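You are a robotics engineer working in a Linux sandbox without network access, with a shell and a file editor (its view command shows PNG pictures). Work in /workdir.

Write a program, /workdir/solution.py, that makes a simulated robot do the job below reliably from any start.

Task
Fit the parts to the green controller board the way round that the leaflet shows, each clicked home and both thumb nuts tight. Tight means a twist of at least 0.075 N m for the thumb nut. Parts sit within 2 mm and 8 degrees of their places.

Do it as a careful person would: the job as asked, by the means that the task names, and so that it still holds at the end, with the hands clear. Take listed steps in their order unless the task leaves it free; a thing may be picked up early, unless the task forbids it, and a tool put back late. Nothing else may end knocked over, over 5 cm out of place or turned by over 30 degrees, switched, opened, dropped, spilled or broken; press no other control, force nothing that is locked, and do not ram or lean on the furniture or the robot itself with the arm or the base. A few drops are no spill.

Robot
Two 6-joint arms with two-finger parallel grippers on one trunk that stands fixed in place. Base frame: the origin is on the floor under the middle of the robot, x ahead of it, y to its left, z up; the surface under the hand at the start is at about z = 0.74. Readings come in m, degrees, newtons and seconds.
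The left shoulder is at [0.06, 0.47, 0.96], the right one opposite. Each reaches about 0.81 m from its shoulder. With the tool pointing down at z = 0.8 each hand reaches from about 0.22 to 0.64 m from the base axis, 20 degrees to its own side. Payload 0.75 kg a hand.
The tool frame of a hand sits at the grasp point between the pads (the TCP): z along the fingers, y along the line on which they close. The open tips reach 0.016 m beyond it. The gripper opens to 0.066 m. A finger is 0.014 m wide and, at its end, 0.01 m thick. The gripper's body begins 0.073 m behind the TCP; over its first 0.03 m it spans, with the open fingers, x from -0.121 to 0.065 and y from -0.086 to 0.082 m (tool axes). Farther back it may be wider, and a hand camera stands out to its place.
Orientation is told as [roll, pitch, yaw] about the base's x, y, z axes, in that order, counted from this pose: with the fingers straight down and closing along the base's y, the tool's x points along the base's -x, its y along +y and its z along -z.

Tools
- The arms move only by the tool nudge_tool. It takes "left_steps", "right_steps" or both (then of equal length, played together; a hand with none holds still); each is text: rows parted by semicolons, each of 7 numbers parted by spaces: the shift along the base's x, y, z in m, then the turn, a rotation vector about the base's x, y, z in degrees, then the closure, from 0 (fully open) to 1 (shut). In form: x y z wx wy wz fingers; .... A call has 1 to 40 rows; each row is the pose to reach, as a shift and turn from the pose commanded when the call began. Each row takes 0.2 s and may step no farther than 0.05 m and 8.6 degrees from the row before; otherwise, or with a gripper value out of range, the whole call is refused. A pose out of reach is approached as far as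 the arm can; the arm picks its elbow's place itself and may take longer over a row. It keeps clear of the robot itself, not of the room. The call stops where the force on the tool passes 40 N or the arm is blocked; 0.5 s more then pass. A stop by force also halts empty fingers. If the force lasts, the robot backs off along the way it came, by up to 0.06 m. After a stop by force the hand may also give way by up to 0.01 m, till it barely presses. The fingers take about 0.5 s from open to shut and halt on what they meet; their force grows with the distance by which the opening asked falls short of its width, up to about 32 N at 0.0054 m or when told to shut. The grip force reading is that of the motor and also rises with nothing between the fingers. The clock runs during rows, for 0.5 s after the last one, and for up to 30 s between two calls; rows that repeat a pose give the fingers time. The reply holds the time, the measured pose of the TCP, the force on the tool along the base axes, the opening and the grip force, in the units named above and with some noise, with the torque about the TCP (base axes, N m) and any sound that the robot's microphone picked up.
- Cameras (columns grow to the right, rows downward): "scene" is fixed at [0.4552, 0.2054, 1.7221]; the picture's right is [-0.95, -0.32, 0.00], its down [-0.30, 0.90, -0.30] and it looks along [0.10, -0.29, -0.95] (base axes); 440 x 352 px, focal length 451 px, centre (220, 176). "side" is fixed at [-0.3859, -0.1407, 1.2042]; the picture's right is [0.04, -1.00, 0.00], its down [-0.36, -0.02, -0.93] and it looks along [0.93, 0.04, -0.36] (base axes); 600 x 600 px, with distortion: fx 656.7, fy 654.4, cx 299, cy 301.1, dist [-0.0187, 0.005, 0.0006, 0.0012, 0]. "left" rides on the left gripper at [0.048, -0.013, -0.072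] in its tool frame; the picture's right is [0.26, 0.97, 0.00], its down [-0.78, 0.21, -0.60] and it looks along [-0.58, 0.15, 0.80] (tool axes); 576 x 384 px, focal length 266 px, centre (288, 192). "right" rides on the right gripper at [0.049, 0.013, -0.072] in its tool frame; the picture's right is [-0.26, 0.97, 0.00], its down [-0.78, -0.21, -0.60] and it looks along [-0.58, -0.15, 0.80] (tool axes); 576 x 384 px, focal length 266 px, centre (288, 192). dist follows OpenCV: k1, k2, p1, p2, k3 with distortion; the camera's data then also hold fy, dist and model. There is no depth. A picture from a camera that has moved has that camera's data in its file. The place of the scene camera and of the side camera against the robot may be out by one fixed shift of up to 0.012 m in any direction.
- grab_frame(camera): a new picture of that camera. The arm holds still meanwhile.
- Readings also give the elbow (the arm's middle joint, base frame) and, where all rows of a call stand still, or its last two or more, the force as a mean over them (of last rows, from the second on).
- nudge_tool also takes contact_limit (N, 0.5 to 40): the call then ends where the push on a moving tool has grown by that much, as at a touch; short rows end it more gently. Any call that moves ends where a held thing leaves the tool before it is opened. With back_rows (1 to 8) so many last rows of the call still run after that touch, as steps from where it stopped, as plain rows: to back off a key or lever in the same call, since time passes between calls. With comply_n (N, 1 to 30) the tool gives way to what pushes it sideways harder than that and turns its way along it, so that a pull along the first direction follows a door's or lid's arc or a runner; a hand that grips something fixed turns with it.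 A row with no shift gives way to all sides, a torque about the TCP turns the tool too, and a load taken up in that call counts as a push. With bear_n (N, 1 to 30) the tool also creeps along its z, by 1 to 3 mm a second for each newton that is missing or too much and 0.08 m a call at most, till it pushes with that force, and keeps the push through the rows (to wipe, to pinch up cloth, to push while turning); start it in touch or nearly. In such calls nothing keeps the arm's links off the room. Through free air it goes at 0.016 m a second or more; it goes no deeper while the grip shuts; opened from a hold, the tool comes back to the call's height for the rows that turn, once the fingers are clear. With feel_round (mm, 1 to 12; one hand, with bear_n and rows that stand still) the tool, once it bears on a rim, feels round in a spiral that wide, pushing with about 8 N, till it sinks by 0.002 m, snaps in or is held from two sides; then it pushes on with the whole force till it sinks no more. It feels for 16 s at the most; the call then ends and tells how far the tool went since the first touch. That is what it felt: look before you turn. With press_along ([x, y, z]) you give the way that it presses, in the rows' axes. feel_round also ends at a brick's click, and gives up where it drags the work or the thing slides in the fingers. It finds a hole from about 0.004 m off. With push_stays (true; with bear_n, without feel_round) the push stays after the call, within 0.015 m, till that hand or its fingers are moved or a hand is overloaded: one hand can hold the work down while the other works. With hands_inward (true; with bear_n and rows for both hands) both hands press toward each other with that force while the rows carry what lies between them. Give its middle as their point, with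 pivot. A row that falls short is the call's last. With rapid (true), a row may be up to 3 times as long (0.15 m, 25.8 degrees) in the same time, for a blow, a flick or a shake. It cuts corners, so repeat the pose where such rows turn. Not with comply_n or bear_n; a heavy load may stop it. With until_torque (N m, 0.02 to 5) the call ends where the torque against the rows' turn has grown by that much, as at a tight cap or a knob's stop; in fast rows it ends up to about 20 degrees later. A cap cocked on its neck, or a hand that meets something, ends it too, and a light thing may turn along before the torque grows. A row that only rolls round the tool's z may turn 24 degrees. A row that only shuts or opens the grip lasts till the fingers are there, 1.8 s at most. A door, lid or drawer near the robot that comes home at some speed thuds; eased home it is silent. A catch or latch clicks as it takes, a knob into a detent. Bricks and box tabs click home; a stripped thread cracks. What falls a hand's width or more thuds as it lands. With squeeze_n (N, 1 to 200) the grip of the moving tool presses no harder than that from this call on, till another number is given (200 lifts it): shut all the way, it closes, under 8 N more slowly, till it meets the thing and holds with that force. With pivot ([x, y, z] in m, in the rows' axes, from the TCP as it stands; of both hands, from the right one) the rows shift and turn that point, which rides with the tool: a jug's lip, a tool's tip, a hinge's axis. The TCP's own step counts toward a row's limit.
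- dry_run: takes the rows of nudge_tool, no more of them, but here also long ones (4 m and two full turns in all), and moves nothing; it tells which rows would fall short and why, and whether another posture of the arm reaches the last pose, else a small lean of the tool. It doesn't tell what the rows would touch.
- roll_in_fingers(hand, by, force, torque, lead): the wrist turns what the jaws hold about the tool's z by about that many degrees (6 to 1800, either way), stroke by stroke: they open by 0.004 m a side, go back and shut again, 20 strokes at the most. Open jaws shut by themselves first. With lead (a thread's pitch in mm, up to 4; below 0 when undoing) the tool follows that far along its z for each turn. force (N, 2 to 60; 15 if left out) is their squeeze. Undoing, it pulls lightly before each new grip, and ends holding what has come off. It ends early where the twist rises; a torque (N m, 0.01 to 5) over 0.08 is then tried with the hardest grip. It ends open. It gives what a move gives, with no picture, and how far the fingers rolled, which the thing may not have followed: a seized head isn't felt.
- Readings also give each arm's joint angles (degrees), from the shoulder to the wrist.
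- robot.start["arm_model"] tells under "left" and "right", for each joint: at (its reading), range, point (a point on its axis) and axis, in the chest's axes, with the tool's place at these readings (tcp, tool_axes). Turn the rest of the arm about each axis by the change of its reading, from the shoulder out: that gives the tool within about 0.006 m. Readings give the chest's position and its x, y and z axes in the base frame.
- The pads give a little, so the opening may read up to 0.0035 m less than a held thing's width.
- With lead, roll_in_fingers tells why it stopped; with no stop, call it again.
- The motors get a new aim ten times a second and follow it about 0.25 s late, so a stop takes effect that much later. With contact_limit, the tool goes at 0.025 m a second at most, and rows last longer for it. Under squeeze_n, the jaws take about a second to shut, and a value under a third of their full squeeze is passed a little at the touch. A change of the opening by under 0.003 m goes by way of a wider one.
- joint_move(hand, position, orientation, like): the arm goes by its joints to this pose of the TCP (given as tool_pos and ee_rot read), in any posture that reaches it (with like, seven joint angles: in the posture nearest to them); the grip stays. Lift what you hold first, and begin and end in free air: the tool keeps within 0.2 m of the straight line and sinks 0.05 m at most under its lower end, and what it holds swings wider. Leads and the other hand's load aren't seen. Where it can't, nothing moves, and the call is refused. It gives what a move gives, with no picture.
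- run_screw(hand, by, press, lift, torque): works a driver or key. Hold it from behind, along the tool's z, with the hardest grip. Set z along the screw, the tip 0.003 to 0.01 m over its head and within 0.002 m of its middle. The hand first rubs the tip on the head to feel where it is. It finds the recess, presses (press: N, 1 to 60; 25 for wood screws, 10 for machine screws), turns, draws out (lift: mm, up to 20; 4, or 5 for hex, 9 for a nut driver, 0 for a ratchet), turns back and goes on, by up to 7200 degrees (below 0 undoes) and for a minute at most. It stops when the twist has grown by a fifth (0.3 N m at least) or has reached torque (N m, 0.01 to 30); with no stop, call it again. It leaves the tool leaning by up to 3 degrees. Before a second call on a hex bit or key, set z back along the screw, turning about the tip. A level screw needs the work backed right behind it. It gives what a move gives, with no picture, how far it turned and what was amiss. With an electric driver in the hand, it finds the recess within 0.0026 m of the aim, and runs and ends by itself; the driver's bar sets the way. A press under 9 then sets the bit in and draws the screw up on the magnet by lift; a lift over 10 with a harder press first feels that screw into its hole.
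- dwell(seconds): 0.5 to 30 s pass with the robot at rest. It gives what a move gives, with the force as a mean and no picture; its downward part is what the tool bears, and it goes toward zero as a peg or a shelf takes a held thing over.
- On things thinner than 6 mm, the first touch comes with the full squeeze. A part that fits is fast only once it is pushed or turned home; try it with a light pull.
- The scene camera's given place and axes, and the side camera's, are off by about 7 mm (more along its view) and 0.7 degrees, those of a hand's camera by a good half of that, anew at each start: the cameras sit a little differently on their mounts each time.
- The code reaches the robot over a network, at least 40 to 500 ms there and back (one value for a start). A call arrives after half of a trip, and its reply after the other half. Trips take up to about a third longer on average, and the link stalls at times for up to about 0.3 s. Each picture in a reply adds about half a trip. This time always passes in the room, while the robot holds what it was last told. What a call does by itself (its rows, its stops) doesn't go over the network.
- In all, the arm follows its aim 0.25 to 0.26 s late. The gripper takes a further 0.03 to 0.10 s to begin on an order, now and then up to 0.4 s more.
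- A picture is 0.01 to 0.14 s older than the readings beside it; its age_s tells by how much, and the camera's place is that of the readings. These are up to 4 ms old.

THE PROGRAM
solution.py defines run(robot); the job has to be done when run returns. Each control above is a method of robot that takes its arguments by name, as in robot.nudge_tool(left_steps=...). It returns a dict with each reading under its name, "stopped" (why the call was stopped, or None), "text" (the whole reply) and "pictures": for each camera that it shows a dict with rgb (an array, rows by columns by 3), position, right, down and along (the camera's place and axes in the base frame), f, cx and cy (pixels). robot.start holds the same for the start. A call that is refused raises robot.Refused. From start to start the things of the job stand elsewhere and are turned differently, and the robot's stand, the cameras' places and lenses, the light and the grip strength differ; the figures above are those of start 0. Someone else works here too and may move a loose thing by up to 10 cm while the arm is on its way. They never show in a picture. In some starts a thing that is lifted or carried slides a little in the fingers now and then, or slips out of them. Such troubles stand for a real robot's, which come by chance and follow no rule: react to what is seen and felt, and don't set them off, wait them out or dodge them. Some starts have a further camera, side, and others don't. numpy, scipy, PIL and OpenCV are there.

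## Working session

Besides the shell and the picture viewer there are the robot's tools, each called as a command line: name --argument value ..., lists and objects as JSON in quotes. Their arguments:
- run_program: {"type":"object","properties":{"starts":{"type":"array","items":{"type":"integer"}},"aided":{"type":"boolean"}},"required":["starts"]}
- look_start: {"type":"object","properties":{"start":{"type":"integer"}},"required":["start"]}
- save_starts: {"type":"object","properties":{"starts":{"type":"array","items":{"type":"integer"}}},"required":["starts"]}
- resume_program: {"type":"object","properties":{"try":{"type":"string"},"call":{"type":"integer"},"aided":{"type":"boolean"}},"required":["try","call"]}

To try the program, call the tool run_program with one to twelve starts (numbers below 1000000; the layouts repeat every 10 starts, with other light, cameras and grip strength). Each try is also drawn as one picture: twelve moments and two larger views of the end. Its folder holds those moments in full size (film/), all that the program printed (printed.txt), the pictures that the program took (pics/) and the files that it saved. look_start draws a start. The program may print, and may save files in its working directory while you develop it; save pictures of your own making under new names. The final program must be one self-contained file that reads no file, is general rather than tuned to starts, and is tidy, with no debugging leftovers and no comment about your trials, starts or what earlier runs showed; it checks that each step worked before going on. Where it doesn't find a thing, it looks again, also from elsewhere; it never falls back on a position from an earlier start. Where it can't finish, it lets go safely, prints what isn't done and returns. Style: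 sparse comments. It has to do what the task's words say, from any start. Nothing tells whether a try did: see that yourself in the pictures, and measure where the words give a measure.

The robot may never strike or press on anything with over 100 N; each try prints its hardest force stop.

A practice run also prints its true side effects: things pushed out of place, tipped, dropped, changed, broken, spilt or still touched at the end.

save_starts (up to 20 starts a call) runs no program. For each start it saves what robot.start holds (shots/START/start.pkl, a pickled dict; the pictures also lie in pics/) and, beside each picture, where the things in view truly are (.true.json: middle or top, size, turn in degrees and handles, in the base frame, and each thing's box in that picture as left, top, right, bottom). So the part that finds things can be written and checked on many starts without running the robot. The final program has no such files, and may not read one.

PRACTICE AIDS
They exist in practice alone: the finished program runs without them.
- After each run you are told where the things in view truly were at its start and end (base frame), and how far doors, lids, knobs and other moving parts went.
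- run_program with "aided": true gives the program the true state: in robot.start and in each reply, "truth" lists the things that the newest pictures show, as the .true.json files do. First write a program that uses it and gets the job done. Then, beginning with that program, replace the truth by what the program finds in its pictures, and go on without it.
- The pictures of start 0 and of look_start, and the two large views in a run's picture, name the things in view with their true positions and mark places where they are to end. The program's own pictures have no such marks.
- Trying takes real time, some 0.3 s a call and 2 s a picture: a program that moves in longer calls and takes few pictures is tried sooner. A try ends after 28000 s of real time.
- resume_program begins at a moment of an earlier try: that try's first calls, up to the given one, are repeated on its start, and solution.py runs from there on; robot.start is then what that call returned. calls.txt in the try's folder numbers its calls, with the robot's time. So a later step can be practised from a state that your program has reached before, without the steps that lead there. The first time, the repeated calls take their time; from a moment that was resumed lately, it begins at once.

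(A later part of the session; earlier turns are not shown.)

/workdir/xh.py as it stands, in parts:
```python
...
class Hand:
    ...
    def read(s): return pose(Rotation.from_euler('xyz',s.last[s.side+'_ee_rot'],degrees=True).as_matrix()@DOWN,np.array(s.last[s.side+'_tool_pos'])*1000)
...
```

```bash
cd /workdir && cp tmp/solution_built2.py solution.py; for s in 310 314 319 317; do echo == $s; grep "STEP\|plan\|inspect\|SETB\|MISS\|END\|GIVEN\|STAYED\|CRASH" runs/042_start$s/notes.txt | grep -v "test drop" | sed 's/\[[^]]*\] \([0-9.]*\) \[/t\1 [/; s/SETBACK the //' | cut -c1-85; done
```

```text
== 310
54 STEP 0 driver
57 inspect driver 105 0.57 t0.00 [397.4 -214.2 751.0]
57 plan driver right True 2.36 -18 [397.4 -214.2 751.0]
94 inspect driver 111 0.52 t0.00 [529.6 9.9 751.0]
94 plan driver right False 9.74 30 [529.6 9.9 751.0]
139 inspect driver 127 0.58 t0.00 [489.5 -13.2 751.0]
139 plan driver right True 1.82 -24 [489.5 -13.2 751.0]
175 STEP 3 relay
182 inspect relay 490 0.70 t0.00 [282.3 -194.7 755.3]
182 plan relay right True 0.47 -6.00 [282.3 -194.7 755.3]
221 inspect relay 645 0.74 t0.00 [334.3 -101.8 755.3]
221 plan relay right True 0.60 -6.00 [334.3 -101.8 755.3]
247 STEP 12 fuse
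252 inspect fuse 234 0.82 t0.00 [579.2 -9.9 751.0]
252 plan fuse right False 8.90 36 [579.2 -9.9 751.0]
295 inspect fuse -29 0.29 t102 [591.0 -188.8 772.0]
295 fuse is not where it was
312 inspect fuse 320 0.73 t0.00 [586.6 -11.8 751.0]
313 plan fuse right False 13 36 [586.6 -11.8 751.0]
353 inspect fuse 286 0.74 t0.00 [353.1 -80.6 751.0]
353 plan fuse right True 0.38 -6.00 [353.1 -80.6 751.0]
379 STEP 13 knob
384 inspect knob 25 0.48 t0.00 [403.3 -67.6 748.5]
384 plan knob right True 0.59 -6.00 [403.3 -67.6 748.5]
426 inspect knob 36 0.56 t88 [377.2 -221.0 751.5]
426 plan knob right False inf None [377.2 -221.0 751.5]
426 knob is out of reach
442 inspect knob 28 0.49 t85 [377.2 -221.2 751.6]
442 plan knob right False inf None [377.2 -221.2 751.6]
442 knob is out of reach
468 inspect knob -7.62 0.20 t103 [238.4 -185.7 752.7]
468 knob is not where it was
493 inspect knob 4.17 0.30 t71 [189.1 -248.7 756.2]
493 knob is not where it was
512 inspect knob -22 0.16 t0.00 [241.9 -185.9 748.5]
512 knob is not where it was
548 inspect knob -12 0.16 t99 [253.6 -115.9 752.5]
548 knob is not where it was
570 inspect knob -16 0.15 t74 [236.9 -192.3 752.9]
570 knob is not where it was
603 inspect knob -17 0.15 t44 [232.6 -237.8 753.7]
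603 knob is not where it was
624 inspect knob -17 0.14 t77 [235.1 -206.2 757.2]
624 knob is not where it was
641 inspect knob 6.97 0.31 t81 [195.0 -182.8 752.2]
641 knob is not where it was
641 GIVEN UP
643 END 1275 320
== 314
50 STEP 5 processor
53 inspect processor 762 0.79 t0.00 [510.2 488.5 747.0]
53 plan processor left True 0.79 -6.00 [510.2 488.5 747.0]
98 inspect processor 507 0.66 t0.00 [510.3 488.4 747.0]
98 plan processor left True 0.82 -0.00 [510.3 488.4 747.0]
125 STEP 6 radio
130 inspect radio 232 0.73 t0.00 [391.1 324.4 751.5]
130 plan radio left True 0.66 -6.00 [391.1 324.4 751.5]
174 inspect radio 293 0.71 t12 [528.4 218.7 782.5]
174 plan radio left False 8.24 -12 [528.4 218.7 782.5]
217 inspect radio 243 0.71 t0.00 [527.5 412.7 751.5]
217 plan radio left True 0.76 -6.00 [527.5 412.7 751.5]
242 STEP 10 wide terminal
247 inspect wide terminal 274 0.68 t0.00 [423.2 378.9 751.5]
247 plan wide terminal left True 0.57 -6.00 [423.2 378.9 751.5]
284 inspect wide terminal 377 0.17 t87 [515.3 125.0 771.3]
284 wide terminal is not where it was
302 inspect wide terminal 286 0.63 t0.00 [423.4 377.9 751.5]
302 plan wide terminal left True 0.57 -6.00 [423.4 377.9 751.5]
327 STEP 11 narrow terminal
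332 inspect narrow terminal 114 0.63 t0.00 [425.1 451.8 751.5]
332 plan narrow terminal left True 0.50 -6.00 [425.1 451.8 751.5]
371 inspect narrow terminal 257 0.28 t88 [473.9 243.8 768.8]
371 narrow terminal is not where it was
404 inspect narrow terminal 222 0.16 t90 [549.0 299.1 771.0]
404 narrow terminal is not where it was
439 inspect narrow terminal 250 0.17 t91 [513.4 119.3 770.2]
439 narrow terminal is not where it was
489 inspect narrow terminal 224 0.24 t103 [466.0 147.4 768.0]
489 narrow terminal is not where it was
511 inspect narrow terminal 240 0.06 t71 [482.8 231.5 759.5]
511 narrow terminal is not where it was
543 inspect narrow terminal 265 0.17 t94 [516.8 121.4 772.8]
543 narrow terminal is not where it was
578 inspect narrow terminal 256 0.29 t90 [479.9 244.9 767.0]
578 narrow terminal is not where it was
591 inspect narrow terminal 243 0.12 t114 [472.2 211.8 765.7]
591 narrow terminal is not where it was
592 GIVEN UP
593 END 1407 516
== 319
47 STEP 0 driver
50 inspect driver 95 0.62 t0.00 [412.2 -43.0 751.0]
50 plan driver right True 1.50 -24 [412.2 -43.0 751.0]
92 inspect driver -63 0.05 t83 [387.5 -95.4 762.5]
92 driver is not where it was
123 inspect driver 92 0.55 t0.00 [555.3 92.5 751.0]
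123 plan driver left False 14 18 [555.3 92.5 751.0]
163 inspect driver 79 0.48 t0.00 [445.4 6.6 751.0]
163 plan driver right True 2.74 24 [445.4 6.6 751.0]
196 STEP 3 relay
201 inspect relay 572 0.73 t0.00 [373.1 -263.5 755.3]
201 plan relay right True 0.48 -6.00 [373.1 -263.5 755.3]
238 inspect relay 620 0.73 t0.00 [567.5 -59.1 755.3]
241 plan relay right False 17 36 [567.5 -59.1 755.3]
284 inspect relay 635 0.73 t0.00 [394.7 -44.2 755.3]
284 plan relay right True 0.35 -6.00 [394.7 -44.2 755.3]
310 STEP 7 display
315 inspect display 833 0.82 t0.00 [516.5 15.3 748.0]
315 plan display left False 14 21 [516.5 15.3 748.0]
365 inspect display 664 0.69 t0.00 [348.7 -98.8 748.0]
365 plan display right True 1.10 -6.00 [348.7 -98.8 748.0]
392 STEP 10 wide terminal
397 inspect wide terminal 294 0.65 t0.00 [408.9 -181.6 751.5]
397 plan wide terminal right True 1.58 -18 [408.9 -181.6 751.5]
442 inspect wide terminal 386 0.56 t88 [387.8 -173.6 747.7]
446 plan wide terminal right False 15 58 [387.8 -173.6 747.7]
486 inspect wide terminal 310 0.62 t0.00 [344.9 -131.5 751.5]
486 plan wide terminal right True 1.20 -18 [344.9 -131.5 751.5]
513 END 1079 235
== 317
50 STEP 6 radio
53 inspect radio 250 0.63 t0.00 [354.8 279.3 751.5]
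53 plan radio left True 0.66 -6.00 [354.8 279.3 751.5]
146 SETBACK no radio was found
146 STEP 11 narrow terminal
150 inspect narrow terminal 115 0.64 t0.00 [313.0 180.9 751.5]
154 plan narrow terminal left True 0.54 -6.00 [313.0 180.9 751.5]
192 inspect narrow terminal 261 0.31 t87 [479.3 233.3 765.3]
192 narrow terminal is not where it was
217 inspect narrow terminal 142 0.51 t0.00 [312.9 181.9 751.5]
222 plan narrow terminal left True 0.66 -6.00 [312.9 181.9 751.5]
248 STEP 12 fuse
253 inspect fuse 195 0.70 t0.00 [365.3 18.3 751.0]
253 plan fuse left True 0.39 -6.00 [365.3 18.3 751.0]
298 inspect fuse 121 0.33 t131 [530.6 202.7 778.8]
298 fuse is not where it was
315 inspect fuse 347 0.69 t92 [438.4 196.7 746.3]
315 plan fuse left False 19 62 [438.4 196.7 746.3]
334 fingers did not get round the fuse
349 inspect fuse 350 0.72 t90 [438.4 196.6 746.2]
349 plan fuse left False 20 -42 [438.4 196.6 746.2]
394 inspect fuse 198 0.57 t0.00 [357.9 45.6 751.0]
394 plan fuse left True 0.39 -6.00 [357.9 45.6 751.0]
424 STEP 13 knob
429 inspect knob 26 0.50 t0.00 [312.6 110.4 748.5]
429 plan knob left True 0.58 -6.00 [312.6 110.4 748.5]
468 inspect knob 26 0.47 t0.00 [312.4 114.0 748.5]
468 plan knob left True 0.69 -6.00 [312.4 114.0 748.5]
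501 MISS
519 END 1045 338
```

```bash
cd /workdir && cmp solution.py tmp/solution_built2.py && echo same && wc -l solution.py && python -c "import ast;ast.parse(open('solution.py').read());print('ok')" && ls runs | tail -20 && grep -n "open(\|pickle\|truth\|imwrite\|np.save" solution.py | head
```

```text
same
2031 solution.py
ok
038_start253
039_start218
039_start243
039_start253
040_start228
040_start229
041_start300
041_start301
041_start302
041_start303
041_start304
041_start305
041_start306
041_start307
041_start308
041_start309
042_start310
042_start314
042_start317
042_start319
```

```bash
cd /workdir; grep -n "#" solution.py | head -80
```

```text
16:# Lengths are in millimetres and angles in degrees; poses are 4x4 matrices.
125:# Colours are relative to the table's.
478:# The board's frame: origin in the middle of its top, x to the right and y to the back, as on the leaflet.
699:STIFFNESS = np.array([3, 6, 6, 1, 3, 0.5])  # N m a degree
700:OVERHANG = 198.0  # a part nearer than this may stand under the edge of the robot's beam
903:# The leaflet's order, with each part's seat in the board's frame.
1103:# Inward turns and leans of a hand that looks for the board.
1376:# For each kind of part: the heights between which it is gripped, how far it goes in,
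1377:# and the height and opening at which the fingertips can press it home.
1417:        tips = 4.2 if by_ends else fit.tips  # at a card's ends no socket is in the fingers' way
1419:            tips += 0.4 + max(0, -lean) / 18  # the tips have to pass over the card
1422:            hold = shifted(hold, 1.3 * hold[:3, 0])  # nearer to the axis about which the wrist rolls
1586:TIGHT = 0.09  # N m
1587:THREAD = 2050  # a nut can't be down before it has turned this far
1655:            # From so close, an unsure part has to stand comparison with all the other kinds again.
1816:            hand.rise(30)  # or the tips would catch on the display's glass
1841:                # A stop on torque turns the wrist back a little, so the last stroke is a plain one.
1968:            if hand.load and 'force' in str(stop):  # it is caught, and is not to be pulled at
```

```bash
cd /workdir && sed -n 1,20p solution.py && sed -n 1795,2031p solution.py
```

```text
"""Fits the parts to the controller board in the leaflet's order, with the hand cameras as guide."""
import re
from collections import namedtuple
from copy import copy
from functools import lru_cache
from itertools import product
from operator import attrgetter

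import cv2
import numpy as np
from scipy import fft, ndimage
from scipy.optimize import least_squares
from scipy.spatial import ConvexHull
from scipy.spatial.transform import Rotation

# Lengths are in millimetres and angles in degrees; poses are 4x4 matrices.

inv = np.linalg.inv
norm = np.linalg.norm
DOWN = np.diag([-1.0, 1.0, -1.0])
        hand.rest()
        for _ in range(6):
            hand.rise(3)
            if hand.tool[2, 3] - start > 2.5:
                return False
            if hand.force[2] < -13:
                return True
        return False

    def spin_room(self, hand, q):
        """The widest range of the wrist's roll in which the gripper keeps clear of everything."""
        gap, rolls = self.gauge(), np.arange(-150, 151, 10)
        runs = ndimage.label([self.room(gap, hand.pose_at(np.r_[q[:5], roll]), BODY) > 8 for roll in rolls])[0]
        if runs.astype(bool).sum() < 4:
            raise Setback('there is no room to turn the nut')
        return rolls[runs == np.bincount(runs)[1:].argmax() + 1][[0, -1]]

    def take_nut(self, hand, T, roll):
        """Let go of the nut, roll the wrist back and grip it anew."""
        hand.grip(25)
        if (T - hand.tool)[2, 3] > 1.7:
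            hand.rise(30)  # or the tips would catch on the display's glass
        hand.spin(roll)
        if norm((T - hand.tool)[:3, 3] * (0.9, 0.9, 1)) > 1.7:
            hand.line(lifted(T, 30))
            hand.descend(T)
            hand.rest()
        hand.grip(0)
        if not 13 < hand.width < 18:
            raise Setback('the fingers missed the nut')

    def tighten(self, hand, nut):
        """Run the nut down stroke by stroke, until it stands up to more than the twist asked for."""
        for lean in np.arange(0, 7, 1.5):
            T = tool_pose(apply(nut.T, (0, 0, 6 + lean / 6)), heading(hand.outward(nut.centre)), lean)
            q = hand.solve(T @ pose(None, (0, 0, -13.6)))
            if q[2] > 42:
                break
        first, last = self.spin_room(hand, q)
        T = hand.pose_at(np.r_[q[:5], first]) @ pose(None, (-0.5, 0, 0))
        hand.grip(25)
        self.travel(hand, lifted(T, 30))
        tight = False
        for _ in range(int(3300 / (last - first)) + 2):
            self.take_nut(hand, lifted(T, 3 / nut.tries * max(0, 1 - nut.turned / THREAD)), first)
            if tight:
                # A stop on torque turns the wrist back a little, so the last stroke is a plain one.
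                hand.spin(min(first + 150, last))
                break
            if nut.turned + last - first < THREAD:
                hand.spin(last)
            elif hand.meets_twist(last, TIGHT):
                tight = nut.turned > THREAD and hand.aim[5] - first < 60
                hand.rest()
            nut.turned += hand.aim[5] - first
        hand.grip(25)
        hand.rise(30)
        return tight

    def press(self, hand, part):
        """Press a part home with the fingertips: it has to snap, or to stand a second press at its full depth."""
        gap = self.gauge(part)
        choice = min((self.choose(hand, gap, part.shape, part.T, grasp) for grasp in presses(part.name)), key=cost_of)
        if choice.cost == np.inf:
            raise Setback('there is no room to press the %s home' % part.name)
        T = choice.place @ choice.grasp.hold
        self.travel(hand, lifted(T, 35))
        hand.grip(choice.grasp.width)
        hand.snapped = False
        hand.descend(lifted(T, 5), 1.3)
        hand.glide(lifted(T, 1), 0.4)
        self.push(hand, T, 26)
        firm = hand.force[2] > 20 and -3 < (hand.tool - T)[2, 3] < 0.8
        hand.line(lifted(T, 30))
        return hand.snapped or firm and part.tries > 1

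    def calibrate_helper(self):
        hand = self.helper
        x = 40 * np.sign(apply(inv(self.board), SHOULDER[hand.side])[0])
        board = None
        for spins in ((120, 150), (-30, 0, 30), (-120, -150), (-90, 90)):
            view = self.look_at(hand, apply(self.board, (x, -10, 0)), 200, spins=spins)
            if view is None:
                continue
            if board is None:
                seen = spot_board(view)[1]
                seen = seen if seen[:3, 0] @ self.board[:3, 0] > 0 else seen @ pose(rz(180))
            marks = register(view, seen if board is None else board, 12 if board is None else 8)
            if marks:
                hand.sightings.append((view.joints, marks[1]))
                board = calibrate(hand, seen if board is None else board, True)
        if board is None:
            raise Setback('the second hand could not see the board')
        self.join_frames(board)

    def join_frames(self, board):
        """Find both waists' errors from where each arm sees the board."""
        def apart(turns):
            A, B = (turned(T, SHOULDER[hand.side], (0, 0, turn))
                    for T, hand, turn in zip((self.board, board), (self.main, self.helper), turns))
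            return np.r_[untwist(inv(A) @ B)[[0, 1, 5]] / (2, 2, 0.3), turns / 2]

        turns = least_squares(apart, np.zeros(2)).x
        self.main.offsets[0] += turns[0]
        self.helper.offsets[0] += turns[1]
        change = turned(pose(), SHOULDER[self.main.side], (0, 0, turns[0]))
        self.board, self.leaflet = change @ self.board, (change @ self.leaflet[0], *self.leaflet[1:])
        self.ground = [apply(change, (*point, 0))[:2] for point in self.ground]
        for part in self.loose + self.fitted:
            part.T = change @ part.T

    def stayed(self, step, seat):
        """Whether a part that got away stands on its seat after all, and so counts as placed."""
        part = Part(step.name, seat)
        if not any(other.tries and part.clashes(other) for other in self.loose):
            view = self.look_at(self.main, part.centre, 135)
            if view and in_place(part, view, plainly=True):
                self.loose = [other for other in self.loose if not part.clashes(other)]
                self.placed[step] = part
        return step in self.placed

    def fetch(self, step):
        """Move a loose part one stage on: to a better spot on the table, or onto its seat."""
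        seat = self.board @ pose(None, step[1:])
        if step.name in self.upset and self.stayed(step, seat):
            return
        plan, part = min(((self.plan(part, seat), part) for part in self.seek(step.name)),
                         key=lambda pair: pair[0].cost + 6 * self.doubted(pair[1]))
        if plan.hand is self.helper and not self.helper.sightings:
            return self.calibrate_helper()
        views = self.inspect(part)
        plan = self.plan(part, seat)
        if plan.cost == np.inf:
            for other in self.loose:
                if not other.sure and other.share < 0.5 and other.distance(part.centre) < 120:
                    self.doubt(other)
            plan = self.plan(part, seat)
        if plan.cost == np.inf:
            plain = Part(part.name, part.T, part.score, part.share).sure and self.doubted(part)
            self.doubts.append(copy(part))
            raise (Deadlock if plain else Setback)('the %s is out of reach' % step.name)
        if not plan.hand.sightings:
            return self.calibrate_helper()
        self.pick(part, plan, views)
        if not plan.final:
            return self.set_down(plan.hand, plan.goal)
        part = self.placed[step] = self.insert(plan.hand, plan.goal)
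        plan.hand.rise(30)
        part.home = plan.hand.snapped and step.name != 'nut'

    def finish(self, step):
        """Tighten a placed nut or press a part home. One that is off its seat or won't go home is loose again."""
        part, nut = self.placed[step], step.name == 'nut'
        part.tries += 1
        view = self.look_at(self.main, part.centre, 135)
        if view and not in_place(part, view) or part.tries > 3 and not nut:
            self.upset.add(step.name)
            self.loose.append(self.placed.pop(step))
        else:
            part.home = (self.tighten if nut else self.press)(self.main, part)

    def free_hand(self):
        """Get the working hand up and empty, whatever it was doing."""
        hand = self.active
        if hand is None:
            return
        if hand.load:
            hand.grip(0)
        elif hand.closure == 1 and hand.width > 6:
            hand.grip(hand.width + 9)
        try:
            self.lift(hand)
        except Setback as stop:
            if hand.load and 'force' in str(stop):  # it is caught, and is not to be pulled at
                self.loose.append(self.release(hand, hand.tool @ hand.load.T, 9))
            raise
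        if hand.load and hand.width > 6:
            self.put_back(hand)
        elif hand.load:
            part, hand.load = Part(hand.load.name, hand.tool @ hand.load.T), None
            self.lose(part)
            self.upset.add(part.name)
            hand.grip(OPEN)
            self.search_board(part.name)

    def done(self, step):
        return step in self.placed and self.placed[step].home

    def fit(self, step):
        """Work on one step until it is done or has gone wrong too often."""
        self.failures, self.doubts = [], []
        for _ in range(14):
            try:
                self.free_hand()
                (self.finish if step in self.placed else self.fetch)(step)
            except Exception as setback:
                self.reasons[step] = setback
                self.failures.append(self.trying)
                if isinstance(setback, Deadlock):
                    return
            if self.done(step):
                return

    def withdraw(self):
        for _ in range(4):
            try:
                self.free_hand()
                if self.active:
                    self.park(self.active)
                return
            except Setback:
                self.failures.append(self.trying)
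        print('The hand could not be cleared.')

    def work(self):
        self.wake()
        self.find_board()
        self.survey()
        display = next(step for step in STEPS if step.name == 'display')
        for step in STEPS * 3:
            if not self.done(step) and (step.name != 'nut' or self.done(display)):
                self.fit(step)


def run(robot):
    fitter = Fitter(robot)
    try:
        fitter.work()
    except Setback as setback:
        print('Stopped: %s.' % setback)
    finally:
        fitter.withdraw()
    left = [step for step in STEPS if not fitter.done(step)]
    for step in left:
        print('Not done: the %s at (%d, %d); %s.' % (*step[:3], fitter.reasons.get(step, 'it is not fast')))
    if not left:
        print('All parts are home and both nuts are tight.')
```

```bash
cd /workdir && for s in 300 301 302 303 304 305 306 307 308 309; do echo "== $s"; tail -3 runs/041_start$s/printed.txt; done; ls runs/041_start300; cat tmp/cl.py | head -30
```

```text
== 300
All parts are home and both nuts are tight.
== 301
All parts are home and both nuts are tight.
== 302
All parts are home and both nuts are tight.
== 303
All parts are home and both nuts are tight.
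== 304
All parts are home and both nuts are tight.
== 305
All parts are home and both nuts are tight.
== 306
All parts are home and both nuts are tight.
== 307
All parts are home and both nuts are tight.
== 308
Not done: the processor at (-72, 2); the processor is out of reach.
== 309
All parts are home and both nuts are tight.
calls.txt
film
film.png
pics
printed.txt
solution.py
"""cl.py RUN A B: calls with true-frame tool position"""
import sys; sys.path.insert(0,'/workdir')
from vis import *
L=load(sys.argv[1],False); a,b=int(sys.argv[2]),int(sys.argv[3])
for c in L['calls']:
    if a<=c['n']<=b and c['name']!='dry_run':
        r=c['reply']; side=c['args'].get('hand') or [k for k in c['args'] if k.endswith('steps')][0][:-6]
        turn=Rotation.from_euler('xyz',r[side+'_ee_rot'],degrees=True).as_matrix(); q=inverse(side,pose(turn@DOWN,np.array(r[side+'_tool_pos'])*1000))
        T=forward(side,q+c['offsets'][side]); rows=c['args'].get(side+'_steps','').split(';')
        print(c['n'],c['tag'][:9],c['name'][:5],len(rows),T[:3,3].round(1),'q',q.round(1),'F',r[side+'_force'],'w',r[side+'_gripper_width'],news(r)[:70])
```

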